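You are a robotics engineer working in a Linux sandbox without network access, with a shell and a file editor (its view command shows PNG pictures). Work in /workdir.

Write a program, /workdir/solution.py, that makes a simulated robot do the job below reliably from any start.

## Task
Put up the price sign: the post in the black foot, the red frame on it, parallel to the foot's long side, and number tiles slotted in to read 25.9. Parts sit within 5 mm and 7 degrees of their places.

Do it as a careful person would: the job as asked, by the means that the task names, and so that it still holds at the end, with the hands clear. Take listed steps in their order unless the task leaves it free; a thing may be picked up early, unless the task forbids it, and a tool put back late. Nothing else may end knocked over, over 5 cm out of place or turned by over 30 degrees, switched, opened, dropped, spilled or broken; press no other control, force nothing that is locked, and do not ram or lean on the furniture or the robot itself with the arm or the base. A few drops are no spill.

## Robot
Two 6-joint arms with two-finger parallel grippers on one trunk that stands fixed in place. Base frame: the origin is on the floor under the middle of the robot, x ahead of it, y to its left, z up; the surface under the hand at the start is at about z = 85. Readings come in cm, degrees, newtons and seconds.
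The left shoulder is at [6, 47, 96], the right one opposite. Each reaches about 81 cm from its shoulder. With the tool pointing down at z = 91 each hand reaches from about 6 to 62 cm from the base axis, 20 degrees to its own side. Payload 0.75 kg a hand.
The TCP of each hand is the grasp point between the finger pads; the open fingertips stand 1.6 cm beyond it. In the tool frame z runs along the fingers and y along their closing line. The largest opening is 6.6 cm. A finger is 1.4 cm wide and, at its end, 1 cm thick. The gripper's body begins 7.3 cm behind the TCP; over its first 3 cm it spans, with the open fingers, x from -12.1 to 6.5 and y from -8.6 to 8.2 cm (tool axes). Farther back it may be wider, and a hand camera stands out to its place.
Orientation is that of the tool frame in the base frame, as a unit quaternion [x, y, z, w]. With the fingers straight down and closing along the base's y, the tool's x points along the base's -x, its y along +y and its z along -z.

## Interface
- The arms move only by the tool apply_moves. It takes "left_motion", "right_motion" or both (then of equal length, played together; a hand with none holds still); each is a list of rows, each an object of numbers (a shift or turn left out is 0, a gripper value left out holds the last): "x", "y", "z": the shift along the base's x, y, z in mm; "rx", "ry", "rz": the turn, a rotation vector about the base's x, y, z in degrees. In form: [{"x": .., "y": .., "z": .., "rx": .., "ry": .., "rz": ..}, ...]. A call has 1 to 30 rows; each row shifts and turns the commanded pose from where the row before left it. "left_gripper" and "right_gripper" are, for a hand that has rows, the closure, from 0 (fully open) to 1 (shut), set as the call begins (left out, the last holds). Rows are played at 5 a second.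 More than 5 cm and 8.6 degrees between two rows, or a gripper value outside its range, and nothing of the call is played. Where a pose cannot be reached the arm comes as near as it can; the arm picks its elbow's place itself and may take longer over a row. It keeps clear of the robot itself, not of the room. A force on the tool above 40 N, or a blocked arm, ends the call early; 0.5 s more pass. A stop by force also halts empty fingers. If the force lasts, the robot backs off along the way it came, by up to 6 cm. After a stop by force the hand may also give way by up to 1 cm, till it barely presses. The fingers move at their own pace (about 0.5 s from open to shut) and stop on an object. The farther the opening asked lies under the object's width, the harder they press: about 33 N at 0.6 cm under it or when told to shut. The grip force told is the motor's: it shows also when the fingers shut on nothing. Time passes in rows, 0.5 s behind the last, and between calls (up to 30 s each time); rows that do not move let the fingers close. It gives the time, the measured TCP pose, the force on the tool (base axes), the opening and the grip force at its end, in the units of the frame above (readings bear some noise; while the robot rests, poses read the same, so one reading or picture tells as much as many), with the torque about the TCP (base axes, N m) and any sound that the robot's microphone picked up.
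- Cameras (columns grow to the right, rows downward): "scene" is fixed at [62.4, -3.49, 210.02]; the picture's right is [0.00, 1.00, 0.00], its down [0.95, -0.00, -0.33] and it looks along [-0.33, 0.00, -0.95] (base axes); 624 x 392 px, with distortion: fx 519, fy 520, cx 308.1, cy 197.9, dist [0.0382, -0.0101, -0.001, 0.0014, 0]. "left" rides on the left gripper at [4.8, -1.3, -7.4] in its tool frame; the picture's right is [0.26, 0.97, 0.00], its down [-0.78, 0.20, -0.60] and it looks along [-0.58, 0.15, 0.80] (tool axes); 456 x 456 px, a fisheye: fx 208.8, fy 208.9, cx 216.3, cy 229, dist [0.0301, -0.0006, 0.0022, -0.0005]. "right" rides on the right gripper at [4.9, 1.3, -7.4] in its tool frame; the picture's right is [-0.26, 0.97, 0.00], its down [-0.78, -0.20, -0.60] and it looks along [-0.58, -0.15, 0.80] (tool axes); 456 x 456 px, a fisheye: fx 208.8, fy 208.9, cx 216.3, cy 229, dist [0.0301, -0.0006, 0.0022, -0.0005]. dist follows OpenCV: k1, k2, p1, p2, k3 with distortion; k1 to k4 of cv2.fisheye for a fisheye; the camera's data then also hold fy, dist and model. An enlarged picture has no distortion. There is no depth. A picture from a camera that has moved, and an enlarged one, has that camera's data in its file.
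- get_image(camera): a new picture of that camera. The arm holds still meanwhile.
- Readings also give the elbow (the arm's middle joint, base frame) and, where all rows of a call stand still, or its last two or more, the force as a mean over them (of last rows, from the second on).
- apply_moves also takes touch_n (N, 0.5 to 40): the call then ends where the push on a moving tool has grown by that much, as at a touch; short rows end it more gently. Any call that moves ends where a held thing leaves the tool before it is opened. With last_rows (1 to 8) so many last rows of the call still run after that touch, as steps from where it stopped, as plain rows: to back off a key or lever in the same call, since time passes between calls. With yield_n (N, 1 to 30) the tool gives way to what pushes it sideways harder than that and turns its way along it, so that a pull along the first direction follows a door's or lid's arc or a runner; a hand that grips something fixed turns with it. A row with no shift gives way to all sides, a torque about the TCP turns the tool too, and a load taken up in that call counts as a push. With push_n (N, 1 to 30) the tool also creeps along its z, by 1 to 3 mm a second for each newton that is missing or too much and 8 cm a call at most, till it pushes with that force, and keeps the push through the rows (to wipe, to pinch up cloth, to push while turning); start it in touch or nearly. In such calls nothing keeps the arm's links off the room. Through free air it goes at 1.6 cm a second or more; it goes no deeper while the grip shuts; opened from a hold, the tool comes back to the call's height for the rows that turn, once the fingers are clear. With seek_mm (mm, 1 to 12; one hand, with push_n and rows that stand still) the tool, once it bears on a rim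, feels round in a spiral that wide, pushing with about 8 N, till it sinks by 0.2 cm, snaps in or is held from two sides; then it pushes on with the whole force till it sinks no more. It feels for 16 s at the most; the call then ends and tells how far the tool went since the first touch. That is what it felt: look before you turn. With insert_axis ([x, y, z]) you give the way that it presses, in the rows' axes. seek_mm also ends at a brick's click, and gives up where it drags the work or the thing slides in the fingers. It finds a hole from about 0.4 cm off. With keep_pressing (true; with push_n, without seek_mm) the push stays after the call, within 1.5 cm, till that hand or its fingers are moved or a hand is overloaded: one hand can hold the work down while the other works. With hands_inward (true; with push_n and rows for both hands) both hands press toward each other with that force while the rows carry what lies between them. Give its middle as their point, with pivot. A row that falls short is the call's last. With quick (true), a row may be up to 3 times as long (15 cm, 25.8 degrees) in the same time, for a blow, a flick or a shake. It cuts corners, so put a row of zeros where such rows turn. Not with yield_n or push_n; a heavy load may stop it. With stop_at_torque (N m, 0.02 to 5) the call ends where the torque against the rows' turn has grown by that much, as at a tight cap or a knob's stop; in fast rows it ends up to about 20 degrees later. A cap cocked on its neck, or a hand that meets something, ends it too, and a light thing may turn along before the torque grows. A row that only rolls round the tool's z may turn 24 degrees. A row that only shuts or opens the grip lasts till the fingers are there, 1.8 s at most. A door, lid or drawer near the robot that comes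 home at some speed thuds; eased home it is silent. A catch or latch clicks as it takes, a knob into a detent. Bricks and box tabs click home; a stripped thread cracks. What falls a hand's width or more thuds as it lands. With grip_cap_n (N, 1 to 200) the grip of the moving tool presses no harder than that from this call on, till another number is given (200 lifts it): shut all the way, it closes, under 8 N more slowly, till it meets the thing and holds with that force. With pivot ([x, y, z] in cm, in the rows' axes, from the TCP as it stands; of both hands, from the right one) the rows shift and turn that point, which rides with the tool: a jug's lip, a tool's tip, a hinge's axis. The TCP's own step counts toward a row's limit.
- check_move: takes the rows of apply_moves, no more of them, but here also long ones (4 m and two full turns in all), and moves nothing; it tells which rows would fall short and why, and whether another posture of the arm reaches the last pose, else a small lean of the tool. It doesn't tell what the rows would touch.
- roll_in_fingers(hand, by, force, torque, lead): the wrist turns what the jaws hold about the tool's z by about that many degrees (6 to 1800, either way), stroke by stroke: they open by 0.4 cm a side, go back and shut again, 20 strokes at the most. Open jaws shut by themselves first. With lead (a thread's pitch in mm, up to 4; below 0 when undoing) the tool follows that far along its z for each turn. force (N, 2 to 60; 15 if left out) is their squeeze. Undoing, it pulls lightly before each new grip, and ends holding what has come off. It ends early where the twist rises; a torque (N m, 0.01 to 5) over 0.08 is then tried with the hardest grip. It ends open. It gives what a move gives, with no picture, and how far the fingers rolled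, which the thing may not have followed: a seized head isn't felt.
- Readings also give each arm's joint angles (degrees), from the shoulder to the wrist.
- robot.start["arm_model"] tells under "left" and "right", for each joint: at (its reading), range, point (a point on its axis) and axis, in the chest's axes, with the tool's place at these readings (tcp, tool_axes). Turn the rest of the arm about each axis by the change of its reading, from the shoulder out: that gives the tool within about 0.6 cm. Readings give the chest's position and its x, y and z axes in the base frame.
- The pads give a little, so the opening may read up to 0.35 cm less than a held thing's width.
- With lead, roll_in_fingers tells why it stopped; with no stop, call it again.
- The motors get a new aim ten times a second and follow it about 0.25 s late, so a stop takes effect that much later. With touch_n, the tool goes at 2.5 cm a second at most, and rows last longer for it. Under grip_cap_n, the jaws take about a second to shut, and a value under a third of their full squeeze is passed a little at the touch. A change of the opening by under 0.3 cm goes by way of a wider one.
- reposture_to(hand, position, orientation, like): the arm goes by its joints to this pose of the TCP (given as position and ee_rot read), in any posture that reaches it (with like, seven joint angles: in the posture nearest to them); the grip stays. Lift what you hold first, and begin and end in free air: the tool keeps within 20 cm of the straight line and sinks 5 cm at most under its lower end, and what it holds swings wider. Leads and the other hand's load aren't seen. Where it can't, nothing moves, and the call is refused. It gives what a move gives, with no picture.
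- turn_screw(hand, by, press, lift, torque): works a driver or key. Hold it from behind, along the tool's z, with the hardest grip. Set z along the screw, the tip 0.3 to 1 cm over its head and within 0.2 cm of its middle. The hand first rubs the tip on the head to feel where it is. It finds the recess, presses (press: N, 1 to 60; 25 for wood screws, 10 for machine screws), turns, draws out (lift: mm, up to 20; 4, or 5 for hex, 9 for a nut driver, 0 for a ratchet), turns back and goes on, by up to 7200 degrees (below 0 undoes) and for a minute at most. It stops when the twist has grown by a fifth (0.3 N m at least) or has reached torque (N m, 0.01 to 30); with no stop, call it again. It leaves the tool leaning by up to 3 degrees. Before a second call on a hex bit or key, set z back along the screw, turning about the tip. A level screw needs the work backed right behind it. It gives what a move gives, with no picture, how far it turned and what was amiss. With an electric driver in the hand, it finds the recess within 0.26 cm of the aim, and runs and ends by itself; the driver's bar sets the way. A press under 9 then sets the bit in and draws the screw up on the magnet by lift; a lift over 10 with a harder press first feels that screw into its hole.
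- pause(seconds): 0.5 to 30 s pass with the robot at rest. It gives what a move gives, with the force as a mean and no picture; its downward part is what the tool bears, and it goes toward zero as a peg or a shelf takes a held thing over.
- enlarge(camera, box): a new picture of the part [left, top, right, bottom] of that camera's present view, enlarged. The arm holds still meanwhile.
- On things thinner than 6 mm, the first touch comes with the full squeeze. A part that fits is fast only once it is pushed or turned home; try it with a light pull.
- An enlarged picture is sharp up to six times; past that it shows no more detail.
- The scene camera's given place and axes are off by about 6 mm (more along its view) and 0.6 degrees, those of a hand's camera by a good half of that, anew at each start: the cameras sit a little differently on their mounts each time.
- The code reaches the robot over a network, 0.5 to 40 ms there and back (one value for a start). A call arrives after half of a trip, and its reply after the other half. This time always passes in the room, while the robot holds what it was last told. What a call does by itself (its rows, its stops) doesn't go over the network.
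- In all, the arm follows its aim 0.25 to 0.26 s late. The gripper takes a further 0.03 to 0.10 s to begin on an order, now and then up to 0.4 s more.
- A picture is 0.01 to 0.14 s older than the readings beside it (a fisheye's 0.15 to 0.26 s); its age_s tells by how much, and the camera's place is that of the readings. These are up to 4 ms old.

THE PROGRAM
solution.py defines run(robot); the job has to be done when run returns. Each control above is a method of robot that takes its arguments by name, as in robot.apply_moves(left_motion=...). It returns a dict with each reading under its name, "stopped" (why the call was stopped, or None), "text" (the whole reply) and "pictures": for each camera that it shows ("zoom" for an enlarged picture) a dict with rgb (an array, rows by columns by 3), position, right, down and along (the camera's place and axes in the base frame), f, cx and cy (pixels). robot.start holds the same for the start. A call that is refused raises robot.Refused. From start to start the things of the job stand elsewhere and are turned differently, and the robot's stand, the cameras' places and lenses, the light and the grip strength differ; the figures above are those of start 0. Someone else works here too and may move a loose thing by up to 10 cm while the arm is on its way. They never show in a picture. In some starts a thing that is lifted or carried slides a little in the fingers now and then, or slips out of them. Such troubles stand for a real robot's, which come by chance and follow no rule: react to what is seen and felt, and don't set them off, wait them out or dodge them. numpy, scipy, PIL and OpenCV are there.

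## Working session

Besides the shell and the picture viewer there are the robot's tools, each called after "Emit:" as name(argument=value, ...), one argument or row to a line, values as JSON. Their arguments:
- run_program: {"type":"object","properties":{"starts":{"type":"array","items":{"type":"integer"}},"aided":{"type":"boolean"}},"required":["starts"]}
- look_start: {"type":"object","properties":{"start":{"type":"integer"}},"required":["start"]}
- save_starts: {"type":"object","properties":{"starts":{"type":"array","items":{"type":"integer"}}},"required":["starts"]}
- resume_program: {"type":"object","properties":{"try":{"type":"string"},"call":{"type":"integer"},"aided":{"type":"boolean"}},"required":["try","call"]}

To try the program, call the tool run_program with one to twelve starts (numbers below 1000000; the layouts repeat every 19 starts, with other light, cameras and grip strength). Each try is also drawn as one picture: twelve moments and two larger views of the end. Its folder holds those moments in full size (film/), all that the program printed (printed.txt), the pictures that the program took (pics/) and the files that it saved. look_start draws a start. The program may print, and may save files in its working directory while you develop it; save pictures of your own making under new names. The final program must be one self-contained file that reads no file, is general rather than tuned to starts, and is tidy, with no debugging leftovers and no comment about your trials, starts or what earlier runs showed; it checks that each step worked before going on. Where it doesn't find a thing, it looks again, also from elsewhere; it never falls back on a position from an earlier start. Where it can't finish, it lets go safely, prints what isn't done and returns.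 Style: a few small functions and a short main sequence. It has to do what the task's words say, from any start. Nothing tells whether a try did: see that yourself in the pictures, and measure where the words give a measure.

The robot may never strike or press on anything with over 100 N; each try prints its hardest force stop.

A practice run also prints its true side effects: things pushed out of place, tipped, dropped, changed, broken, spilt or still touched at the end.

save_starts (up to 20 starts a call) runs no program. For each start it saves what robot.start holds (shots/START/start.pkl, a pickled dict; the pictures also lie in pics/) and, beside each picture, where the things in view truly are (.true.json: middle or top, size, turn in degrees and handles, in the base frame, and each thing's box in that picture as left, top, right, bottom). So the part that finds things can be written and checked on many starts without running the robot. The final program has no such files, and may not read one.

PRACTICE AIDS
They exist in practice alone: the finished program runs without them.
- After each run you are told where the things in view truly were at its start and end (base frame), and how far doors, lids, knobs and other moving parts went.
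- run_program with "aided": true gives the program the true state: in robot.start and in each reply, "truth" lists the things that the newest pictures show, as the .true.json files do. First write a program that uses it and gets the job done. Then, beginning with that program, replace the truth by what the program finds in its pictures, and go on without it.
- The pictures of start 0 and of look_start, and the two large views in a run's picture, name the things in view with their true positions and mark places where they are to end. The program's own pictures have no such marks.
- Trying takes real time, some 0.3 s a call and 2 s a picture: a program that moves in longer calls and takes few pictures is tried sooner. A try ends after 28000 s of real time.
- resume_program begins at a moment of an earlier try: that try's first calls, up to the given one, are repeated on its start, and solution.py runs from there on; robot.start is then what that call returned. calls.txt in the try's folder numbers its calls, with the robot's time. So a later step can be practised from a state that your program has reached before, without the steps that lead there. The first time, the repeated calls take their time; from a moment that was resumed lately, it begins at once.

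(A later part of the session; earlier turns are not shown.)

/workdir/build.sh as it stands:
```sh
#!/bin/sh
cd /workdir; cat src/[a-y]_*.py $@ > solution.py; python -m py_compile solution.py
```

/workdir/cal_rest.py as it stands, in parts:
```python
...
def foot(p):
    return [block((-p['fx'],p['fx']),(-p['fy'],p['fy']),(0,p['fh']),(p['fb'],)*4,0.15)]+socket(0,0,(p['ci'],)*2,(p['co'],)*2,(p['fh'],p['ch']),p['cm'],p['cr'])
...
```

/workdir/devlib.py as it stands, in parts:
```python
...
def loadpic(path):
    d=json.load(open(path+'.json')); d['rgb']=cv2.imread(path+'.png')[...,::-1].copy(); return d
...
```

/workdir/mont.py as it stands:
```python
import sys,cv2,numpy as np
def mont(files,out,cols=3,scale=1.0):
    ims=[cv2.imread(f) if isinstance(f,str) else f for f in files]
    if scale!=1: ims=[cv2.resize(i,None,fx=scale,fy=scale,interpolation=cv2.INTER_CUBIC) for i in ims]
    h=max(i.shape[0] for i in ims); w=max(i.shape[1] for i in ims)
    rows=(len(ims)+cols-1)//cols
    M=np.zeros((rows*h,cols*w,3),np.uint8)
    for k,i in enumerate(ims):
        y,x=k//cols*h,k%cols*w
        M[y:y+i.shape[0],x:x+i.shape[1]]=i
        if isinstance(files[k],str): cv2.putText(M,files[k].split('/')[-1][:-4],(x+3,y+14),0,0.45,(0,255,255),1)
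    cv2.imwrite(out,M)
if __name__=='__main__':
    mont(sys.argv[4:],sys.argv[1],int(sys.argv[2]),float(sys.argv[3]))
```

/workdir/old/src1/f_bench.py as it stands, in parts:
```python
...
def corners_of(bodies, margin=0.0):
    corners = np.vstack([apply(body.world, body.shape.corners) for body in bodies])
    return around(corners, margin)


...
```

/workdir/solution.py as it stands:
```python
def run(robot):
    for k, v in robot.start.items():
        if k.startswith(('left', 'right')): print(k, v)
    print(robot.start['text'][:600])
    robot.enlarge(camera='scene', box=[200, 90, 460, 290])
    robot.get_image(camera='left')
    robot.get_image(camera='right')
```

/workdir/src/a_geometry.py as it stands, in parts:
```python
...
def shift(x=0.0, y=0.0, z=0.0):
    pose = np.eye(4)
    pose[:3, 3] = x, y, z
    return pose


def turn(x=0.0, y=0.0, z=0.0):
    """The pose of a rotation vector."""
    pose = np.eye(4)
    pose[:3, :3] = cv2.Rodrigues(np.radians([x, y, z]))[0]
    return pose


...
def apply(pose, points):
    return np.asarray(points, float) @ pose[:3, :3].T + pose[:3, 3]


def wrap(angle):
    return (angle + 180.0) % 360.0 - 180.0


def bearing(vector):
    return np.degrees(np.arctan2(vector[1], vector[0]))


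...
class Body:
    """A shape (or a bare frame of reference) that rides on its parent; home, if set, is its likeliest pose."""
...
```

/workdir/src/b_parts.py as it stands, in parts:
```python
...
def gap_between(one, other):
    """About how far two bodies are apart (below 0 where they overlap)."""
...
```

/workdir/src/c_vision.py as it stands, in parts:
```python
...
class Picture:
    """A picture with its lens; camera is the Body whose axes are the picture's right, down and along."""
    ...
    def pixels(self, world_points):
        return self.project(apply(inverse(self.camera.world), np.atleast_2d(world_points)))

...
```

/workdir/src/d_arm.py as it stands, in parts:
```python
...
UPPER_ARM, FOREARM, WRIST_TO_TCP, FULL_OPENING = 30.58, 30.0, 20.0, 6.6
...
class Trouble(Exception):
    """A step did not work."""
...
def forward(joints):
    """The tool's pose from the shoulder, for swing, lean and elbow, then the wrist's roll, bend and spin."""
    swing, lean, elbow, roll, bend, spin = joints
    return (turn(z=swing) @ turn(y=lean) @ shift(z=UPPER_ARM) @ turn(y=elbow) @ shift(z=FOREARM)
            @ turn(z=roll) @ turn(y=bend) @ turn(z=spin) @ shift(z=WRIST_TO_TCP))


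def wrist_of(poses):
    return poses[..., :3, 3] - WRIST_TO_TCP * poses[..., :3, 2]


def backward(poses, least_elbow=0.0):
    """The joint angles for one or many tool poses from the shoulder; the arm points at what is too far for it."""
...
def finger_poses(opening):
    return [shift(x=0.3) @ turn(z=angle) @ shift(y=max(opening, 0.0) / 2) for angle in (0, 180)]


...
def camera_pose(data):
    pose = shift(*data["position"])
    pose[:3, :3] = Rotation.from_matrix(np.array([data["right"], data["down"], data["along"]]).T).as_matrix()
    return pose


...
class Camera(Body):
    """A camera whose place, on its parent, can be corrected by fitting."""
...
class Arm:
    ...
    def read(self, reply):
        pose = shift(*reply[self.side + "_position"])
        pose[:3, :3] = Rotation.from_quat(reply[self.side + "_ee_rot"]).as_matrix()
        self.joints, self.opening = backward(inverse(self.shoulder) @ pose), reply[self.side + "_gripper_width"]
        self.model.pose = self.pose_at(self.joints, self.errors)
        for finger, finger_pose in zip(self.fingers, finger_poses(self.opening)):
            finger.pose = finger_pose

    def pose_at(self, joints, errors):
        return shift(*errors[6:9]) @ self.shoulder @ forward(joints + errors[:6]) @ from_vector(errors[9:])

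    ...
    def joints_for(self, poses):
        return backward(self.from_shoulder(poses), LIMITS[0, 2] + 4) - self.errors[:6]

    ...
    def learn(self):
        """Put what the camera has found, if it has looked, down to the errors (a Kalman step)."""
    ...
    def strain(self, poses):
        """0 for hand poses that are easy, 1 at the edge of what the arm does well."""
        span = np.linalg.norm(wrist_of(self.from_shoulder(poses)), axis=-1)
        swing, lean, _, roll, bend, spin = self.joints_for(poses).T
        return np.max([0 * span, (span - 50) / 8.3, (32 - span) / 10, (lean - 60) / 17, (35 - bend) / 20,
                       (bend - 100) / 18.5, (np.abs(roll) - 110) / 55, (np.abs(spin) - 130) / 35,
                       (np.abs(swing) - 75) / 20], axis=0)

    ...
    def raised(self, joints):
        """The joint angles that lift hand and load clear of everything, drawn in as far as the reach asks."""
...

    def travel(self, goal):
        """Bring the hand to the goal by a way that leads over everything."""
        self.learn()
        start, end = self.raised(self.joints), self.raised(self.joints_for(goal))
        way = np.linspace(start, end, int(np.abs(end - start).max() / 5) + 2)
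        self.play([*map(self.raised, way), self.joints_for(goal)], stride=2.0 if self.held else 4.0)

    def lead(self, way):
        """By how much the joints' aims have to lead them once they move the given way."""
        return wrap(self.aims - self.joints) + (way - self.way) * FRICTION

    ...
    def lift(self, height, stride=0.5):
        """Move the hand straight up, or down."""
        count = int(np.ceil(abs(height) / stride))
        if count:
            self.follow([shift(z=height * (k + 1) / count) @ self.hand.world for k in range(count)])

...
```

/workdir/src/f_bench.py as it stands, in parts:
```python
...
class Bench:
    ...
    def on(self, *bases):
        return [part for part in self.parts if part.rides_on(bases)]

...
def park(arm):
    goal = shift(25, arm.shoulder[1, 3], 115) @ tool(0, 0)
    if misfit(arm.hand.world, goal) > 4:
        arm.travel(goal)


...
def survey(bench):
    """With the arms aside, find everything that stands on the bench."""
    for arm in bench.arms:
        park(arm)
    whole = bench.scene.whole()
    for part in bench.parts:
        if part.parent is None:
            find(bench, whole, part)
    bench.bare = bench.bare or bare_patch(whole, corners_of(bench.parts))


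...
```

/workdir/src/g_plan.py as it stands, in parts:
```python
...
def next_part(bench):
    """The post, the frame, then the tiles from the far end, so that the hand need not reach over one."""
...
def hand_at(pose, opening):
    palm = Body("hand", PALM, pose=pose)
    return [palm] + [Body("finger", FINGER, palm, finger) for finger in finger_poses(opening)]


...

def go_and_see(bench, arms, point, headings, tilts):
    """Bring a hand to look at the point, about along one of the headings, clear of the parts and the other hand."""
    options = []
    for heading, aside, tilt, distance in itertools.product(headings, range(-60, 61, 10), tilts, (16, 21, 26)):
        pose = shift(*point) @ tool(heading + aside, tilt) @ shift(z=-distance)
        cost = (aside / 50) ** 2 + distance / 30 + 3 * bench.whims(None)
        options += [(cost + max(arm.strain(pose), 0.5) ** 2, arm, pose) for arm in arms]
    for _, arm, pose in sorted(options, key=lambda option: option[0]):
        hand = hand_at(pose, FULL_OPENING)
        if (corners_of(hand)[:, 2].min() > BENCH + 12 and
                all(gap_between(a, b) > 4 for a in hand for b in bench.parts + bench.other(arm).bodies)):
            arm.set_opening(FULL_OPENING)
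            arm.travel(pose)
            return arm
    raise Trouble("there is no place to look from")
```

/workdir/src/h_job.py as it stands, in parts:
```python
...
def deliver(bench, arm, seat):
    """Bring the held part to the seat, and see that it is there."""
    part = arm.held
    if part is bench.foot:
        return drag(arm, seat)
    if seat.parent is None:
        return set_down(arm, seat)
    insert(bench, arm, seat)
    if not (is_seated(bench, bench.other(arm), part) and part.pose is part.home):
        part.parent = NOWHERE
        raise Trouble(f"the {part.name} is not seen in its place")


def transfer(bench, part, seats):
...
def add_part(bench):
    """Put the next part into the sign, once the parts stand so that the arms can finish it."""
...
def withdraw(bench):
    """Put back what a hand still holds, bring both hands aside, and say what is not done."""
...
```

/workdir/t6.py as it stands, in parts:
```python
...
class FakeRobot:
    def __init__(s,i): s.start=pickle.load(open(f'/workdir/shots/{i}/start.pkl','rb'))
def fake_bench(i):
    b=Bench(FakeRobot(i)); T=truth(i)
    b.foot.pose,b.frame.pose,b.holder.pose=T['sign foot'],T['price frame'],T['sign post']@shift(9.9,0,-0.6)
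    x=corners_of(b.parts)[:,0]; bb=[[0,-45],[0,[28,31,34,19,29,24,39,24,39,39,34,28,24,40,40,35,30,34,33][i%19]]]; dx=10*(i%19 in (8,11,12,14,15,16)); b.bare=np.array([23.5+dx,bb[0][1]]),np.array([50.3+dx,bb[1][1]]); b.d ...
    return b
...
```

Emit:
resume_program(
  try="032_start0",
  call=240,
  aided=true,
)

```text
start 0: the program ran to its end; ended at 495 s after 3 calls; force stops 0; side effects: sign is still touched; picture: runs/033_start0/film.png
truly, at the start (base frame, cm): sign foot middle [33.4, 2.4, 86.9], turned 90.0 degrees; sign post middle [31.7, -12.1, 91.1], turned -72.0 degrees; price frame middle [36.3, 19.0, 88.8], turned 3.0 degrees; number two tile middle [34.5, -30.1, 88.9], turned -72.0 degrees; number five tile middle [36.0, -16.6, 88.9], turned -72.0 degrees; number nine tile middle [39.8, -28.4, 88.9], turned -72.0 degrees; number eight tile middle [30.7, -18.3, 88.9], turned -72.0 degrees; number one tile middle [32.6, -24.2, 88.9], turned -72.0 degrees; number four tile middle [37.9, -22.5, 88.9], turned -72.0 degrees; tile holder middle [34.7, -21.5, 86.2], turned -72.0 degrees; power switch middle [52.7, 20.5, 90.0], turned to 10.0 degrees (shut -10.0, open 10.0); clear key middle [57.5, 18.0, 89.9], slid to -0.0 (shut 0.0, open 0.3); print key middle [57.5, 23.0, 89.9], slid to -0.0 (shut 0.0, open 0.3); price station middle [66.5, 11.5, 95.7], turned -90.0 degrees; left bench drawer middle [42.2, -21.2, 69.1], slid to 0.0 (shut 0.0, open 38.0); right-foot cream plush mule middle [67.0, -17.6, 88.8], turned -87.0 degrees
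truly, at the end (base frame, cm): sign foot middle [33.4, 2.4, 86.9], turned 90.0 degrees; sign post middle [33.4, 2.5, 91.7], turned 0.0 degrees; price frame middle [33.4, 2.7, 98.7], turned -90.0 degrees; number two tile middle [33.3, 6.1, 101.0], turned -90.0 degrees; number five tile middle [35.2, -0.1, 109.5], turned -89.0 degrees; number nine tile middle [39.8, -28.4, 88.9], turned -72.0 degrees; number eight tile middle [30.6, -18.4, 88.9], turned -72.0 degrees; number four tile middle [37.9, -22.5, 88.9], turned -72.0 degrees; power switch middle [52.7, 20.5, 90.0], turned to 10.0 degrees (shut -10.0, open 10.0); number one tile middle [32.5, -24.3, 88.9], turned -72.0 degrees; tile holder middle [34.6, -21.5, 86.2], turned -72.0 degrees; clear key middle [57.5, 18.0, 89.9], slid to -0.0 (shut 0.0, open 0.3); print key middle [57.5, 23.0, 89.9], slid to -0.0 (shut 0.0, open 0.3); price station middle [66.5, 11.5, 95.7], turned -90.0 degrees; right-foot cream plush mule middle [67.0, -17.6, 88.8], turned -87.0 degrees
truly, parts that move: power switch turns from -10 (shut) to 10 (open) degrees: 10 at the start, 10 to 10 on the way, 10 at the end; clear key slides from 0 (shut) to 3 (open) mm: -0 at the start, -0 to -0 on the way, -0 at the end; print key slides from 0 (shut) to 3 (open) mm: -0 at the start, -0 to -0 on the way, -0 at the end; left bench drawer slides from 0 (shut) to 380 (open) mm: 0 at the start, 0 to 0 on the way, 0 at the end; printer lid turns from 0 (shut) to 105 (open) degrees: -0 at the start, -0 to -0 on the way, -0 at the end; right bench drawer slides from 0 (shut) to 380 (open) mm: 0 at the start, 0 to 0 on the way, 0 at the end
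left_position [32.3, 7.52, 113.89]
left_ee_rot [-0.108, 0.878, 0.167, 0.436]
left_force [-0.6, 1.2, 1.4]
left_moment [-0.54, -0.1, -0.31]
left_gripper_width 6.59
left_grip_force 0.0
left_joint angles [76.1, 27.6, 0.0, 52.3, -57.1, 107.4, 75.4]
left_elbow [10.38, 28.19, 120.17]
right_position [35.28, -1.05, 113.2]
right_ee_rot [0.681, -0.662, -0.226, -0.218]
right_force [4.2, 1.4, 2.9]
right_moment [0.29, 0.11, 0.32]
right_gripper_width 0.28
right_grip_force 32.6
right_joint angles [49.0, 20.4, 0.0, 55.8, 24.5, 76.5, -42.6]
right_elbow [16.28, -35.08, 122.18]
left joints allow a turn about the tool's z of [250.0, -100.0]
t: 495.1
left_position: [32.3, 7.52, 113.89]
left_ee_rot: [-0.108, 0.878, 0.167, 0.436]
left_force: [-0.6, 1.2, 1.4]
left_moment: [-0.54, -0.1, -0.31]
left_gripper_width: 6.59
left_grip_force: 0.0
left_joint angles: [76.1, 27.6, 0.0, 52.3, -57.1, 107.4, 75.4]
left_elbow: [10.38, 28.19, 120.17]
right_position: [35.28, -1.05, 113.2]
right_ee_rot: [0.681, -0.662, -0.226, -0.218]
right_force: [4.2, 1.4, 2.9]
right_moment: [0.29, 0.11, 0.32]
right_gripper_width: 0.28
right_grip_force: 32.6
right_joint angles: [49.0, 20.4, 0.0, 55.8, 24.5, 76.5, -42.6]
right_elbow: [16.28, -35.08, 122.18]
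left joint
```

```bash
cd /workdir && ls runs/033_start0/pics | tail; python - <<'E'
import cv2,glob,numpy as np
fs=sorted(glob.glob('/workdir/runs/033_start0/pics/*.png'))[-3:]
ims=[cv2.imread(f) for f in fs]; ims=[(255*(i/255.)**0.55).astype(np.uint8) for i in ims]
ims=[cv2.resize(i,(int(i.shape[1]*480/i.shape[0]),480)) for i in ims]
cv2.imwrite('/workdir/tmp/a.jpg',np.hstack(ims))
E
```

```text
283_zoom.json
283_zoom.png
284_left.json
284_left.png
285_right.json
285_right.png
```

View /workdir/tmp/a.jpg

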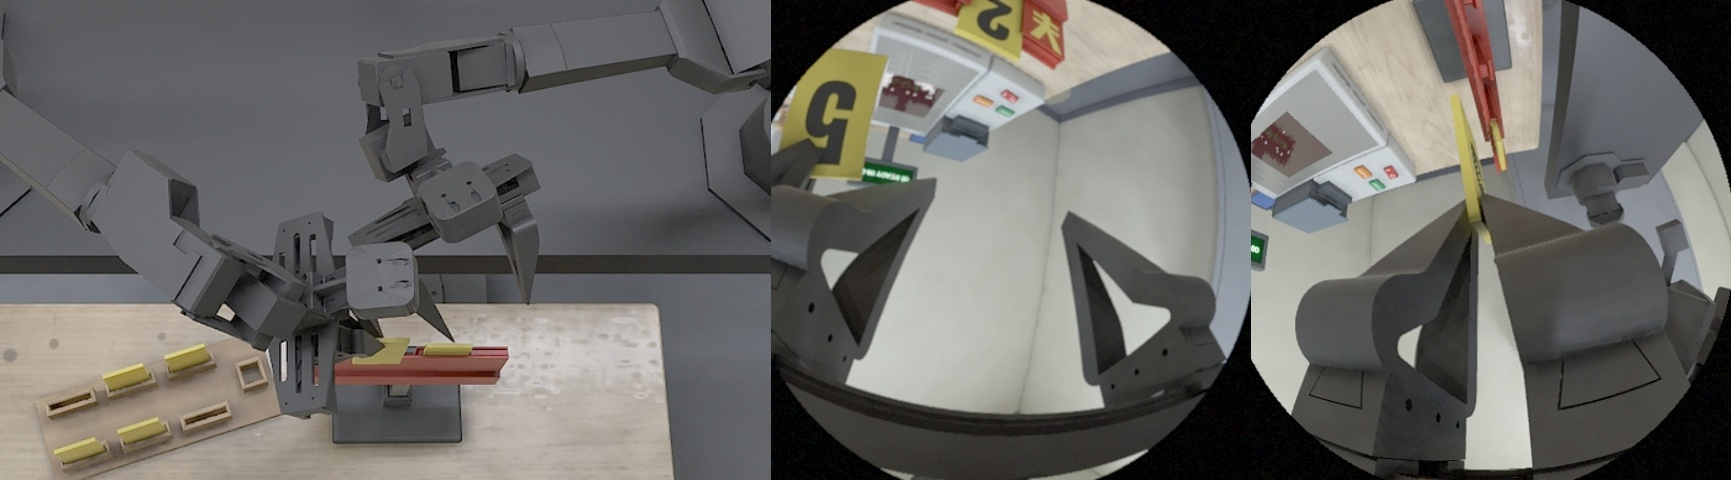

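```bash
cd /workdir && cat devlib.py | head -30; cat par.sh; cat > t25.py <<'E'
from t6 import *
import devlib
G=Bench.__init__.__globals__
LOG=[]
def setj(arm,j):
    arm.joints=arm.aims=np.array(j); arm.model.pose=arm.pose_at(arm.joints,arm.errors)
def play(arm,path,stride=4):
    other=B.other(arm); worst=np.inf; worst_p=np.inf
    for j in np.clip(path,*LIMITS):
        setj(arm,j)
        mine=arm.bodies+([arm.held] if arm.held else []); theirs=other.bodies+([other.held] if other.held else [])
        if np.linalg.norm((arm.hand.world-other.hand.world)[:3,3])<40: worst=min(worst,min(gap_between(a,b) for a in mine for b in theirs))
    LOG.append((worst,arm.side,sys._getframe(2).f_code.co_name,sys._getframe(3).f_code.co_name))
def set_opening(arm,o):
    arm.opening=o if o else arm.width-0.1
    for f,p in zip(arm.fingers,finger_poses(arm.opening)): f.pose=p
Arm.play=play; Arm.set_opening=set_opening; Arm.rest=lambda a:None
Arm.come_down=lambda arm,goal,**k: arm.play([arm.joints_for(goal)])
Arm.sink=lambda arm,h: (arm.lift(-h,stride=9),0)[1]
G['look']=G['look_at_load']=lambda *a:None; G['is_seated']=lambda *a:True; G['find']=lambda *a:None; G['bare_patch']=lambda *a:None
Camera.whole=lambda c:None
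for i in map(int,sys.argv[1:]):
  for rep in range(int(os.environ.get('REPS',1))):
    B=fake_bench(i); LOG.clear(); t=time.time()
    if rep:
        r=np.random.default_rng(rep*100+i); B.foot.pose=shift(*r.uniform(-1.5,1.5,2))@B.foot.pose@turn(z=r.uniform(-8,8))
    try:
        survey(B)
        while next_part(B): add_part(B)
        withdraw(B)
    except Trouble as e: print('TROUBLE',e)
    print(i,'%.0fs'%(time.time()-t),[('%.1f'%g,s[0],a,b) for g,s,a,b in LOG if g<3.5],flush=True)
E
time REPS=2 ./par.sh t25.py
```

```text
import json,glob,pickle,sys,time,os
exec(''.join(open(f).read() for f in sorted(glob.glob('/workdir/src/[a-y]_*.py'))))
np.set_printoptions(precision=2,suppress=True,linewidth=170)
from mont import mont
def loadpic(path):
    d=json.load(open(path+'.json')); d['rgb']=cv2.imread(path+'.png')[...,::-1].copy(); return d
def truth(i):
    t={x['name']:x for x in json.load(open(f'/workdir/shots/{i}/pics/000_scene.true.json'))['things']}
    return {n:shift(*x['centre'][:2],x['foot_top_z'][0])@turn(z=x['yaw']) for n,x in t.items() if 'yaw' in x and 'foot_top_z' in x}
def overlay(pic,bodies,hiding=(),scale=2,gamma=0.6):
    im=(255*(pic.rgb[...,::-1]/255.)**gamma).astype(np.uint8)
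    im=cv2.resize(im,None,fx=scale,fy=scale,interpolation=cv2.INTER_CUBIC)
    e=Edges(pic,list(bodies),hiding)
    found,st=nearest_peaks(e.evidence(0.6),np.zeros(len(e.owner)),3.0)
    for p,f,s in zip(e.start,found,st):
        c=(0,255,0) if abs(f)<2.5 and s>0.2 else (255,0,255)
        cv2.circle(im,tuple(np.rint(((p+0.5)*scale-0.5)*16).astype(int)),14,c,-1,cv2.LINE_AA,4)
    return im
SHOTS=[*range(19),19,20,33,35,38,57,1000,1001]
#!/bin/sh
s=$1; shift
OMP_NUM_THREADS=1 python $s 0 "$@" & OMP_NUM_THREADS=1 python $s 1 "$@"; wait
0 3s [('-2.3', 'l', 'go_and_see', 'insert'), ('2.8', 'r', 'park', 'take_hold'), ('-2.3', 'r', 'go_and_see', 'insert'), ('1.5', 'l', 'go_and_see', 'insert'), ('2.1', 'l', 'park', 'take_hold'), ('-2.3', 'l', 'go_and_see', 'insert'), ('3.0', 'r', 'lift', '<lambda>'), ('3.2', 'r', 'lift', 'release'), ('-2.3', 'l', 'park', 'take_hold'), ('-2.3', 'l', 'go_and_see', 'insert'), ('3.0', 'r', 'lift', '<lambda>'), ('3.1', 'r', 'lift', 'release'), ('-2.3', 'l', 'park', 'withdraw')]
1 4s [('2.9', 'l', 'go_and_see', 'insert'), ('1.4', 'r', 'go_and_see', 'insert'), ('-0.2', 'l', 'go_and_see', 'insert'), ('3.2', 'r', 'lift', '<lambda>'), ('3.2', 'r', 'lift', 'release'), ('0.2', 'l', 'park', 'take_hold'), ('-1.4', 'l', 'go_and_see', 'insert'), ('3.0', 'r', 'lift', '<lambda>'), ('3.2', 'r', 'lift', 'release'), ('-0.7', 'l', 'park', 'take_hold'), ('-2.3', 'l', 'go_and_see', 'insert'), ('3.0', 'r', 'lift', '<lambda>'), ('3.2', 'r', 'lift', 'release'), ('-1.9', 'l', 'park', 'withdraw')]
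0 3s [('-2.3', 'r', 'go_and_see', 'insert'), ('1.9', 'l', 'go_and_see', 'insert'), ('2.4', 'l', 'park', 'take_hold'), ('1.6', 'l', 'go_and_see', 'insert'), ('-2.3', 'l', 'go_and_see', 'insert'), ('3.0', 'r', 'lift', '<lambda>'), ('3.1', 'r', 'lift', 'release'), ('-2.3', 'l', 'park', 'withdraw')]
1 5s [('2.5', 'l', 'go_and_see', 'insert'), ('1.5', 'r', 'go_and_see', 'insert'), ('-0.6', 'l', 'go_and_see', 'insert'), ('3.2', 'r', 'lift', '<lambda>'), ('3.2', 'r', 'lift', 'release'), ('-0.1', 'l', 'park', 'take_hold'), ('-1.6', 'l', 'go_and_see', 'insert'), ('3.0', 'r', 'lift', '<lambda>'), ('3.2', 'r', 'lift', 'release'), ('-0.9', 'l', 'park', 'take_hold'), ('-2.2', 'l', 'go_and_see', 'insert'), ('3.0', 'r', 'lift', '<lambda>'), ('3.1', 'r', 'lift', 'release'), ('-1.5', 'l', 'park', 'withdraw')]
real	0m10.104s
user	0m16.450s
sys	0m0.232s
```

```bash
cd /workdir && cat > t26.py <<'E'
from devlib import *
def P(p,q):
    m=shift(*p); m[:3,:3]=Rotation.from_quat(q).as_matrix(); return m
L=hand_at(P([32.3, 7.52, 113.89],[-0.108, 0.878, 0.167, 0.436]),6.6); R=hand_at(P([35.28, -1.05, 113.2],[0.681, -0.662, -0.226, -0.218]),0.3)
for a in L: print([round(gap_between(a,b),1) for b in R])
d=loadpic('runs/033_start0/pics/283_zoom'); pic=Picture(d,Body('c',pose=camera_pose(d)))
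k=2.0; im=cv2.resize((255*(pic.rgb[...,::-1]/255.)**0.55).astype(np.uint8),None,fx=k,fy=k,interpolation=cv2.INTER_CUBIC)
for H,c in ((L,(0,255,0)),(R,(255,255,0))):
    for b in H:
        for p in pic.pixels(apply(b.world,b.shape.points)): cv2.circle(im,tuple((p*k).astype(int)),1,c,-1)
cv2.imwrite('tmp/a.jpg',im); print(im.shape)
E
python t26.py
```

```text
[np.float64(-2.3), np.float64(-0.0), np.float64(1.4)]
[np.float64(4.3), np.float64(6.2), np.float64(6.7)]
[np.float64(2.9), np.float64(1.6), np.float64(2.3)]
(776, 1248, 3)
```

View /workdir/tmp/a.jpg

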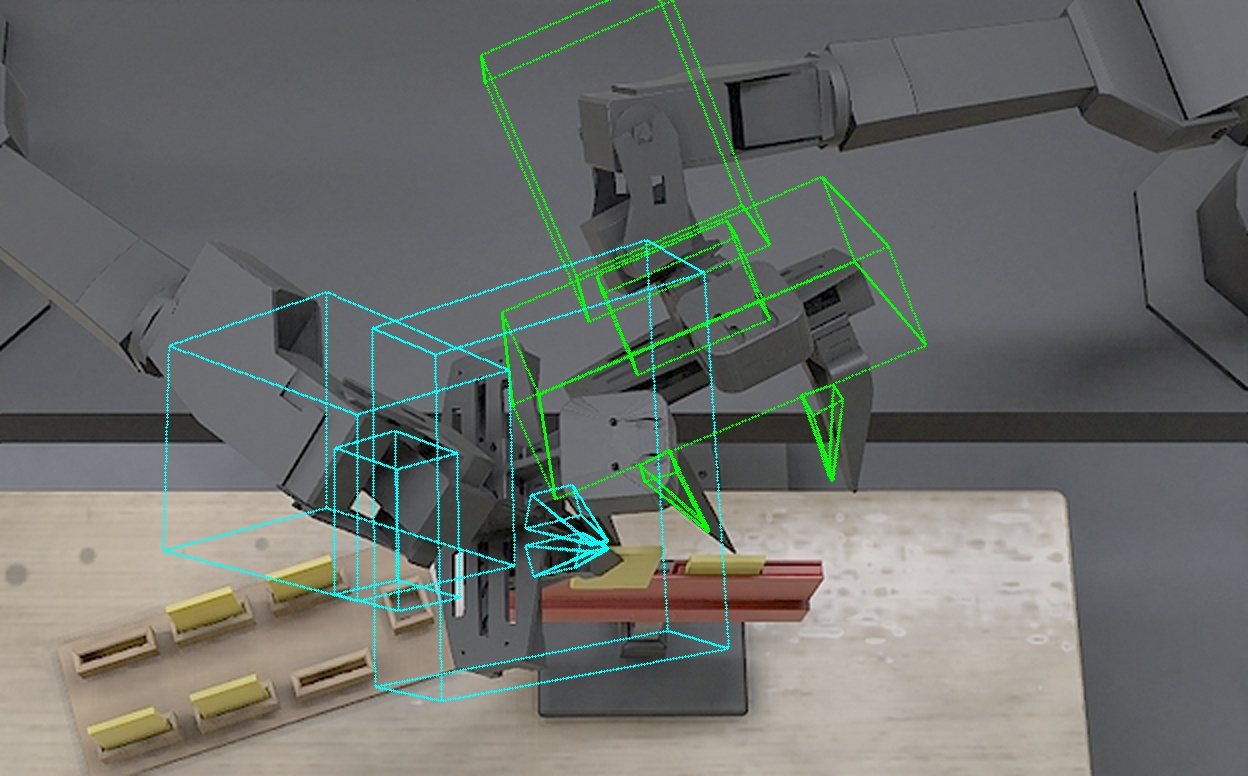

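```bash
cd /workdir && python - <<'E'
p='src/d_arm.py'; s=open(p).read()
a=s.index('    def travel(self, goal):'); b=s.index('    def lead(self, way):')
s=s[:a]+'''    def route(self, goal):
        """The joint angles along a way to the goal that leads over everything, with the wrist going straight."""
        ends = self.raised(self.joints), self.raised(self.joints_for(goal))
        way = np.linspace(*ends, int(np.abs(ends[1] - ends[0]).max() / 5) + 2)
        for joints, wrist in zip(way, np.linspace(*(wrist_of(forward(end)) for end in ends), len(way))):
            joints[:3] = backward(shift(*wrist) @ shift(z=WRIST_TO_TCP))[:3]
        return [*map(self.raised, way), self.joints_for(goal)]

    def travel(self, goal):
        self.learn()
        self.play(self.route(goal), stride=2.0 if self.held else 4.0)

'''+s[b:]
open(p,'w').write(s)
p='src/h_job.py'; s=open(p).read()
s=s.replace('''        raise Trouble(f"the {part.name} is not seen in its place")
''','''        raise Trouble(f"the {part.name} is not seen in its place")
    park(bench.other(arm))
''')
open(p,'w').write(s)
p='t25.py'; s=open(p).read()
s=s.replace("for i in map(int,sys.argv[1:]):","for i in range(int(sys.argv[1]),19,2):").replace("if g<3.5]","if g<2.8]").replace("(g,s[0],a,b)","(g,s[0],a)").replace("('%.1f'%g,s[0],a,b)","'%.1f%s %s'%(g,s[0],a[:4])")
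open(p,'w').write(s)
E
time REPS=2 ./par.sh t25.py | sort -n
```

```text
0 3s ['-0.7l go_a', '0.7l park', '0.3r go_a', '0.2r park', '1.3l go_a', '0.3l park', '1.5l go_a', '0.7l park']
0 3s ['0.3r go_a', '-0.1r park', '1.7l go_a', '0.9l park']
1 4s ['2.7l go_a', '2.4l park', '2.8l go_a', '2.6l park']
1 5s ['2.8l go_a', '2.4l park', '2.6l park']
2 3s ['0.8r go_a', '1.0r park', '1.6l go_a', '0.8l park']
2 3s ['1.4r go_a', '1.7r park', '2.7l go_a', '2.3l park', '2.1l go_a', '1.5l park']
3 3s ['2.7r lift']
3 4s ['2.7r lift']
4 8s ['0.8l go_a', '1.5l park']
4 8s []
5 3s []
5 4s []
6 10s []
6 13s []
7 6s []
7 7s ['-0.5l go_a', '0.4l park']
8 20s []
8 22s []
9 4s ['2.5l go_a']
9 5s ['-0.8l go_a', '2.7r lift', '2.4r lift', '-1.8l park']
10 7s ['2.5r go_a', '2.6r park']
10 7s ['2.7r go_a', '2.7l go_a', '2.6l park', '2.2l go_a', '1.5l park', '2.4l go_a', '1.9l park']
11 9s []
11 9s []
12 3s ['2.6l go_a', '2.3l park']
12 3s []
13 8s ['2.6l go_a', '2.6l go_a']
13 9s ['2.5l go_a', '2.3l go_a', '2.3l park']
14 16s ['1.9r go_a', '2.1r park', '2.6l go_a', '2.5l park', '2.5l go_a', '2.3l park', '2.6l park']
14 17s []
15 8s []
15 9s []
16 12s []
16 18s ['2.7l go_a', '2.4l park', '2.4l park']
17 6s ['1.0l go_a', '1.6l park']
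17 6s []
18 4s []
18 5s ['1.1l go_a', '1.3l park']
real	3m4.675s
user	4m43.658s
sys	0m0.289s
```

```bash
cd /workdir && python - <<'E'
p='src/g_plan.py'; s=open(p).read()
a=s.index('    for _, arm, pose in sorted(options'); b=s.index('    raise Trouble("there is no place to look from")')
s=s[:a]+'''    for _, arm, pose in sorted(options, key=lambda option: option[0]):
        if can_go(bench, arm, pose):
            arm.set_opening(FULL_OPENING)
            arm.travel(pose)
            return arm
'''+s[b:]
s=s.replace('''def go_and_see(''','''def can_go(bench, arm, goal):
    """Whether the open hand is clear of everything at the goal, and of the other hand on the way there."""
    def keeps_off(pose, bodies, margin):
        return all(gap_between(a, b) > margin for a in hand_at(pose, FULL_OPENING) for b in bodies)

    other = bench.other(arm)
    return (corners_of(hand_at(goal, FULL_OPENING))[:, 2].min() > BENCH + 12
            and keeps_off(goal, bench.parts + other.bodies, 4)
            and all(keeps_off(arm.pose_at(joints, arm.errors), other.bodies + bench.on(other.grip), 2.5)
                    for joints in arm.route(goal)[::-1]))


def go_and_see(''')
s=s.replace('''about along one of the headings, clear of the parts and the other hand."""''','''about along one of the headings."""''')
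open(p,'w').write(s)
p='src/f_bench.py'; s=open(p).read()
s=s.replace('''    for arm in bench.arms:
        park(arm)
    whole''','''    for arm in sorted(bench.arms, key=lambda arm: bool(arm.held)):
        park(arm)
    whole''')
open(p,'w').write(s)
p='t25.py'; s=open(p).read()
s=s.replace("Camera.whole=","""_see=go_and_see; SEEN=[]
def go_and_see(bench,arms,point,headings,tilts):
    arm=_see(bench,arms,point,headings,tilts); w=arm.hand.world
    SEEN.append('%.0f/%.0f/%.1f'%(min(abs(wrap(bearing(w[:3,1])-90-h)) for h in headings),np.linalg.norm(w[:3,3]-point),arm.strain(w))); return arm
G['go_and_see']=go_and_see
Camera.whole=""").replace("LOG.clear();","LOG.clear(); SEEN.clear();").replace("if g<2.8]","if g<2.0],*SEEN")
open(p,'w').write(s)
E
time REPS=2 ./par.sh t25.py | sort -n
```

```text
0 3s [] 40/21/0.7 30/26/0.6 30/16/0.7 30/26/0.6 40/21/0.4
0 3s [] 40/26/0.4 30/26/0.6 30/16/0.4 30/21/0.5 30/21/0.6
1 4s [] 10/21/0.6 10/16/0.5 0/16/0.4 0/16/0.5 0/16/0.6
1 5s [] 10/21/0.6 10/16/0.6 0/16/0.4 0/16/0.5 0/16/0.6
2 3s [] 30/21/0.4 10/16/0.6 10/16/0.5 10/21/0.6 20/21/0.5
2 3s [] 30/21/0.7 20/26/0.4 20/16/0.6 20/21/0.6 20/21/0.6
3 3s [] 0/21/0.2 0/16/0.2 0/16/0.0 0/16/0.0 0/16/0.2
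3 3s [] 10/21/0.0 10/16/0.0 0/16/0.0 0/16/0.2 0/16/0.4
4 7s [] 40/21/0.5 0/16/0.0 0/16/0.0 0/16/0.0 0/16/0.0
4 7s [] 50/21/0.5 0/16/0.0 0/16/0.0 0/16/0.0 0/16/0.0
5 3s [] 40/21/0.6 0/16/0.0 0/16/0.0 0/16/0.0 0/16/0.0
5 4s [] 40/21/0.4 0/16/0.1 0/16/0.0 0/16/0.0 0/16/0.2
6 15s [] 40/26/0.6 40/16/0.4 30/26/0.5 40/21/0.2 50/21/0.1
6 8s [] 30/26/0.4 40/16/0.4 20/21/0.3 20/21/0.6 30/21/0.6
7 6s [] 0/26/0.4 10/16/0.6 10/16/0.5 20/21/0.6 30/16/0.3
7 7s [] 40/21/0.8 0/16/0.0 0/16/0.0 0/16/0.0 0/16/0.0
8 18s [] 10/21/0.0 0/16/0.6 0/16/0.5 0/16/0.2 0/16/0.0
8 20s [] 0/21/0.2 0/16/0.0 0/16/0.0 0/16/0.0 0/16/0.1
9 4s [] 30/26/0.6 50/21/0.2 30/16/0.3 30/21/0.3 30/21/0.5
9 6s [] 40/21/0.4 50/21/0.5 50/16/0.4 50/21/0.5 50/21/0.6
10 6s [] 20/21/0.6 20/16/0.6 10/16/0.4 10/21/0.5 10/21/0.6
10 7s [] 10/21/0.5 0/16/0.7 30/16/0.3 40/21/0.3 40/16/0.6
11 10s [] 0/21/0.0 20/16/0.3 20/16/0.2 20/21/0.6 30/16/0.7
11 10s [] 0/21/0.0 20/16/0.3 20/16/0.3 30/21/0.3 40/16/0.3
12 3s [] 20/21/0.6 10/16/0.4 0/16/0.5 20/21/0.5 20/21/0.6
12 4s [] 10/21/0.6 0/16/0.5 0/16/0.4 10/21/0.6 20/21/0.5
13 9s [] 10/26/0.4 20/21/0.6 0/16/0.0 0/16/0.4 10/21/0.3
13 9s [] 10/26/0.4 30/21/0.4 0/16/0.0 0/21/0.5 10/21/0.4
14 14s [] 10/21/0.5 30/16/0.6 0/16/0.3 0/21/0.5 0/16/0.6
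14 15s [] 0/26/0.0 0/16/0.2 0/16/0.0 0/16/0.0 0/16/0.0
15 6s [] 0/21/0.0 0/16/0.0 0/16/0.0 0/16/0.0 0/16/0.0
15 7s [] 0/21/0.0 0/16/0.0 0/16/0.0 0/16/0.0 0/16/0.0
16 11s [] 0/21/0.2 20/16/0.6 0/16/0.0 0/16/0.0 0/16/0.2
16 14s [] 10/21/0.5 10/16/0.5 0/16/0.3 0/16/0.4 0/16/0.5
17 5s [] 50/21/0.3 0/16/0.0 0/16/0.0 0/16/0.0 0/16/0.0
17 6s [] 50/21/0.4 0/16/0.0 0/16/0.0 0/16/0.0 0/16/0.0
18 5s [] 40/21/0.6 0/16/0.0 0/16/0.0 0/16/0.0 0/16/0.0
18 6s [] 40/21/0.7 0/16/0.0 0/16/0.0 0/16/0.0 0/16/0.0
real	2m53.359s
user	4m34.659s
sys	0m0.294s
```

```bash
cd /workdir && sed -i "s/^DROP = .*/DROP = 'frame tile'/" hooks.py && ./build.sh hooks.py && python -c "import solution" && rm -f log.txt
```

```text
(no output)
```

Emit:
run_program(
  starts=[0,4,1,5],
  aided=true,
)

```text
start 0: the program ran to its end; ended at 680 s after 316 calls; force stops 0; side effects: none; picture: runs/034_start0/film.png
truly, at the start (base frame, cm): sign foot middle [33.4, 2.4, 86.9], turned 90.0 degrees; sign post middle [31.7, -12.1, 91.1], turned -72.0 degrees; price frame middle [36.3, 19.0, 88.8], turned 3.0 degrees; number two tile middle [34.5, -30.1, 88.9], turned -72.0 degrees; number five tile middle [36.0, -16.6, 88.9], turned -72.0 degrees; number nine tile middle [39.8, -28.4, 88.9], turned -72.0 degrees; number eight tile middle [30.7, -18.3, 88.9], turned -72.0 degrees; number one tile middle [32.6, -24.2, 88.9], turned -72.0 degrees; number four tile middle [37.9, -22.5, 88.9], turned -72.0 degrees; tile holder middle [34.7, -21.5, 86.2], turned -72.0 degrees; power switch middle [52.7, 20.5, 90.0], turned to 10.0 degrees (shut -10.0, open 10.0); clear key middle [57.5, 18.0, 89.9], slid to -0.0 (shut 0.0, open 0.3); print key middle [57.5, 23.0, 89.9], slid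 to -0.0 (shut 0.0, open 0.3); price station middle [66.5, 11.5, 95.7], turned -90.0 degrees; left bench drawer middle [42.2, -21.2, 69.1], slid to 0.0 (shut 0.0, open 38.0); right-foot cream plush mule middle [67.0, -17.6, 88.8], turned -87.0 degrees
truly, at the end (base frame, cm): sign foot middle [33.4, 2.4, 86.9], turned 90.0 degrees; sign post middle [33.4, 2.4, 91.7], turned 0.0 degrees; price frame middle [33.3, 2.4, 98.6], turned -90.0 degrees; number two tile middle [33.3, 5.6, 101.1], turned -90.0 degrees; number five tile middle [33.3, 1.3, 101.1], turned -90.0 degrees; number nine tile middle [33.4, -3.9, 101.1], turned -89.0 degrees; number one tile middle [32.5, -24.3, 88.9], turned -72.0 degrees; number four tile middle [37.8, -22.5, 88.9], turned -72.0 degrees; number eight tile middle [30.6, -18.4, 88.9], turned -72.0 degrees; tile holder middle [34.5, -21.5, 86.2], turned -72.0 degrees
truly, parts that move: power switch turns from -10 (shut) to 10 (open) degrees: 10 at the start, 10 to 10 on the way, 10 at the end; clear key slides from 0 (shut) to 3 (open) mm: -0 at the start, -0 to -0 on the way, -0 at the end; print key slides from 0 (shut) to 3 (open) mm: -0 at the start, -0 to -0 on the way, -0 at the end; left bench drawer slides from 0 (shut) to 380 (open) mm: 0 at the start, 0 to 0 on the way, 0 at the end; printer lid turns from 0 (shut) to 105 (open) degrees: -0 at the start, -0 to -0 on the way, -0 at the end
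Setback: dropped on purpose
Setback: dropped on purpose

start 4: the program ran to its end; ended at 654 s after 304 calls; force stops 0; side effects: none; picture: runs/034_start4/film.png
truly, at the start (base frame, cm): sign foot middle [36.1, 0.0, 86.9], turned -17.0 degrees; sign post middle [30.7, -15.5, 91.1], turned -63.0 degrees; price frame middle [36.2, 19.2, 88.8], turned 19.0 degrees; number two tile middle [36.3, -32.8, 88.9], turned -63.0 degrees; number five tile middle [35.7, -19.3, 88.9], turned -63.0 degrees; number nine tile middle [41.3, -30.3, 88.9], turned -63.0 degrees; number eight tile middle [30.7, -21.8, 88.9], turned -63.0 degrees; number one tile middle [33.5, -27.3, 88.9], turned -63.0 degrees; number four tile middle [38.5, -24.8, 88.9], turned -63.0 degrees; tile holder middle [35.1, -24.3, 86.2], turned -63.0 degrees; power switch middle [52.7, 20.5, 90.0], turned to 10.0 degrees (shut -10.0, open 10.0); clear key middle [57.5, 18.0, 89.9], slid to -0.0 (shut 0.0, open 0.3); print key middle [57.5, 23.0, 89.9], slid to -0.0 (shut 0.0, open 0.3); left bench drawer middle [42.2, -21.2, 69.1], slid to 0.0 (shut 0.0, open 38.0); right-foot cream plush mule middle [67.0, -17.6, 88.8], turned -87.0 degrees
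truly, at the end (base frame, cm): sign foot middle [34.3, -5.7, 86.9], turned -17.0 degrees; sign post middle [34.3, -5.7, 91.7], turned -17.0 degrees; price frame middle [34.3, -5.7, 98.6], turned -16.0 degrees; number two tile middle [36.2, -32.9, 88.9], turned -63.0 degrees; number five tile middle [35.7, -19.3, 88.9], turned -64.0 degrees; number nine tile middle [40.4, -35.0, 85.8], turned 27.0 degrees; number one tile middle [33.4, -27.3, 88.9], turned -64.0 degrees; number eight tile middle [30.7, -21.8, 88.9], turned -64.0 degrees; number four tile middle [38.5, -24.8, 88.9], turned -64.0 degrees; tile holder middle [35.1, -24.3, 86.2], turned -64.0 degrees
truly, parts that move: power switch turns from -10 (shut) to 10 (open) degrees: 10 at the start, 10 to 10 on the way, 10 at the end; clear key slides from 0 (shut) to 3 (open) mm: -0 at the start, -0 to -0 on the way, -0 at the end; print key slides from 0 (shut) to 3 (open) mm: -0 at the start, -0 to -0 on the way, -0 at the end; left bench drawer slides from 0 (shut) to 380 (open) mm: 0 at the start, 0 to 0 on the way, 0 at the end; printer lid turns from 0 (shut) to 105 (open) degrees: -0 at the start, -0 to -0 on the way, -0 at the end
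Setback: the foot is not where it was
Setback: dropped on purpose
Setback: dropped on purpose
Setback: the fallen tile does not show its digit
Setback: the fallen tile does not show its digit
Setback: the fallen tile does not show its digit
Setback: the fallen tile does not show its digit
Setback: the fallen tile does not show its digit
Giving up: too many setbacks
Not done: the tile 2 is not in its place
Not done: the tile 5 is not in its place
Not done: the tile 9 is not in its place

start 1: the program ran to its end; ended at 669 s after 299 calls; force stops 0; side effects: sign on the floor; picture: runs/034_start1/film.png
truly, at the start (base frame, cm): sign foot middle [39.3, -0.8, 86.9], turned 47.0 degrees; sign post middle [31.0, -16.5, 91.1], turned -85.0 degrees; price frame middle [39.1, 18.7, 88.8], turned -80.0 degrees; number two tile middle [29.6, -34.7, 88.9], turned -85.0 degrees; number five tile middle [34.2, -21.9, 88.9], turned -85.0 degrees; number nine tile middle [35.2, -34.2, 88.9], turned -85.0 degrees; number eight tile middle [28.6, -22.3, 88.9], turned -85.0 degrees; number four tile middle [34.7, -28.0, 88.9], turned -85.0 degrees; number one tile middle [29.1, -28.5, 88.9], turned -85.0 degrees; tile holder middle [31.8, -26.3, 86.2], turned -85.0 degrees; power switch middle [52.7, 20.5, 90.0], turned to 10.0 degrees (shut -10.0, open 10.0); clear key middle [57.5, 18.0, 89.9], slid to -0.0 (shut 0.0, open 0.3); print key middle [57.5, 23.0, 89.9], slid to -0.0 (shut 0.0, open 0.3); right-foot cream plush mule middle [67.0, -17.6, 88.8], turned -87.0 degrees; left bench drawer middle [42.2, -21.2, 69.1], slid to 0.0 (shut 0.0, open 38.0); left-foot cream plush mule middle [67.0, -29.9, 88.7], turned -93.0 degrees
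truly, at the end (base frame, cm): sign foot middle [39.5, -0.6, 86.9], turned 73.0 degrees; sign post middle [39.5, -0.6, 91.7], turned -17.0 degrees; price frame middle [39.5, -0.6, 98.6], turned -107.0 degrees; number five tile middle [34.2, -21.9, 88.9], turned -85.0 degrees; number nine tile middle [35.2, -34.2, 88.9], turned -85.0 degrees; number one tile middle [29.3, -28.5, 88.9], turned -85.0 degrees; number four tile middle [34.7, -28.0, 88.9], turned -85.0 degrees; number eight tile middle [28.6, -22.3, 88.9], turned -85.0 degrees; tile holder middle [31.8, -26.3, 86.2], turned -85.0 degrees
truly, parts that move: power switch turns from -10 (shut) to 10 (open) degrees: 10 at the start, 10 to 10 on the way, 10 at the end; clear key slides from 0 (shut) to 3 (open) mm: -0 at the start, -0 to -0 on the way, -0 at the end; print key slides from 0 (shut) to 3 (open) mm: -0 at the start, -0 to -0 on the way, -0 at the end; left bench drawer slides from 0 (shut) to 380 (open) mm: 0 at the start, 0 to 0 on the way, 0 at the end; printer lid turns from 0 (shut) to 105 (open) degrees: -0 at the start, -0 to -0 on the way, -0 at the end
Setback: dropped on purpose
Setback: dropped on purpose
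Setback: the fallen tile does not show its digit
Setback: the fallen tile does not show its digit
Setback: the fallen tile does not show its digit
Setback: the fallen tile does not show its digit
Setback: the fallen tile does not show its digit
Giving up: too many setbacks
Not done: the tile 2 is not in its place
Not done: the tile 5 is not in its place
Not done: the tile 9 is not in its place

start 5: the program ran to its end; ended at 581 s after 267 calls; force stops 0; side effects: none; picture: runs/034_start5/film.png
truly, at the start (base frame, cm): sign foot middle [31.7, -2.5, 86.9], turned 173.0 degrees; sign post middle [38.5, -19.3, 91.1], turned -86.0 degrees; price frame middle [43.1, 3.1, 88.8], turned -91.0 degrees; number two tile middle [37.1, -37.5, 88.9], turned -86.0 degrees; number five tile middle [41.7, -24.7, 88.9], turned -86.0 degrees; number nine tile middle [42.6, -37.0, 88.9], turned -86.0 degrees; number eight tile middle [36.1, -25.1, 88.9], turned -86.0 degrees; number one tile middle [36.6, -31.3, 88.9], turned -86.0 degrees; power switch middle [52.7, 15.5, 90.0], turned to 10.0 degrees (shut -10.0, open 10.0); number four tile middle [42.2, -30.9, 88.9], turned -86.0 degrees; tile holder middle [39.2, -29.1, 86.2], turned -86.0 degrees; clear key middle [57.5, 13.0, 89.9], slid to -0.0 (shut 0.0, open 0.3); print key middle [57.5, 18.0, 89.9], slid to -0.0 (shut 0.0, open 0.3); price station middle [66.5, 6.5, 95.7], turned -90.0 degrees
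truly, at the end (base frame, cm): sign foot middle [31.7, -2.5, 86.9], turned 173.0 degrees; sign post middle [31.7, -2.5, 91.7], turned -7.0 degrees; price frame middle [31.6, -2.5, 98.6], turned 174.0 degrees; number two tile middle [37.0, -37.5, 88.9], turned -85.0 degrees; number five tile middle [30.5, -2.4, 101.1], turned 174.0 degrees; number nine tile middle [25.4, -1.8, 101.1], turned 174.0 degrees; number one tile middle [36.5, -31.3, 88.9], turned -85.0 degrees; number four tile middle [42.0, -30.8, 88.9], turned -85.0 degrees; number eight tile middle [35.9, -25.1, 88.9], turned -85.0 degrees; tile holder middle [39.1, -29.1, 86.2], turned -85.0 degrees
truly, parts that move: power switch turns from -10 (shut) to 10 (open) degrees: 10 at the start, 10 to 10 on the way, 10 at the end; clear key slides from 0 (shut) to 3 (open) mm: -0 at the start, -0 to -0 on the way, -0 at the end; print key slides from 0 (shut) to 3 (open) mm: -0 at the start, -0 to -0 on the way, -0 at the end; left bench drawer slides from 0 (shut) to 380 (open) mm: 0 at the start, 0 to 0 on the way, 0 at the end; printer lid turns from 0 (shut) to 105 (open) degrees: -0 at the start, -0 to -0 on the way, -0 at the end; right bench drawer slides from 0 (shut) to 380 (open) mm: 0 at the start, 0 to 0 on the way, 0 at the end
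Setback: dropped on purpose
Setback: dropped on purpose
```

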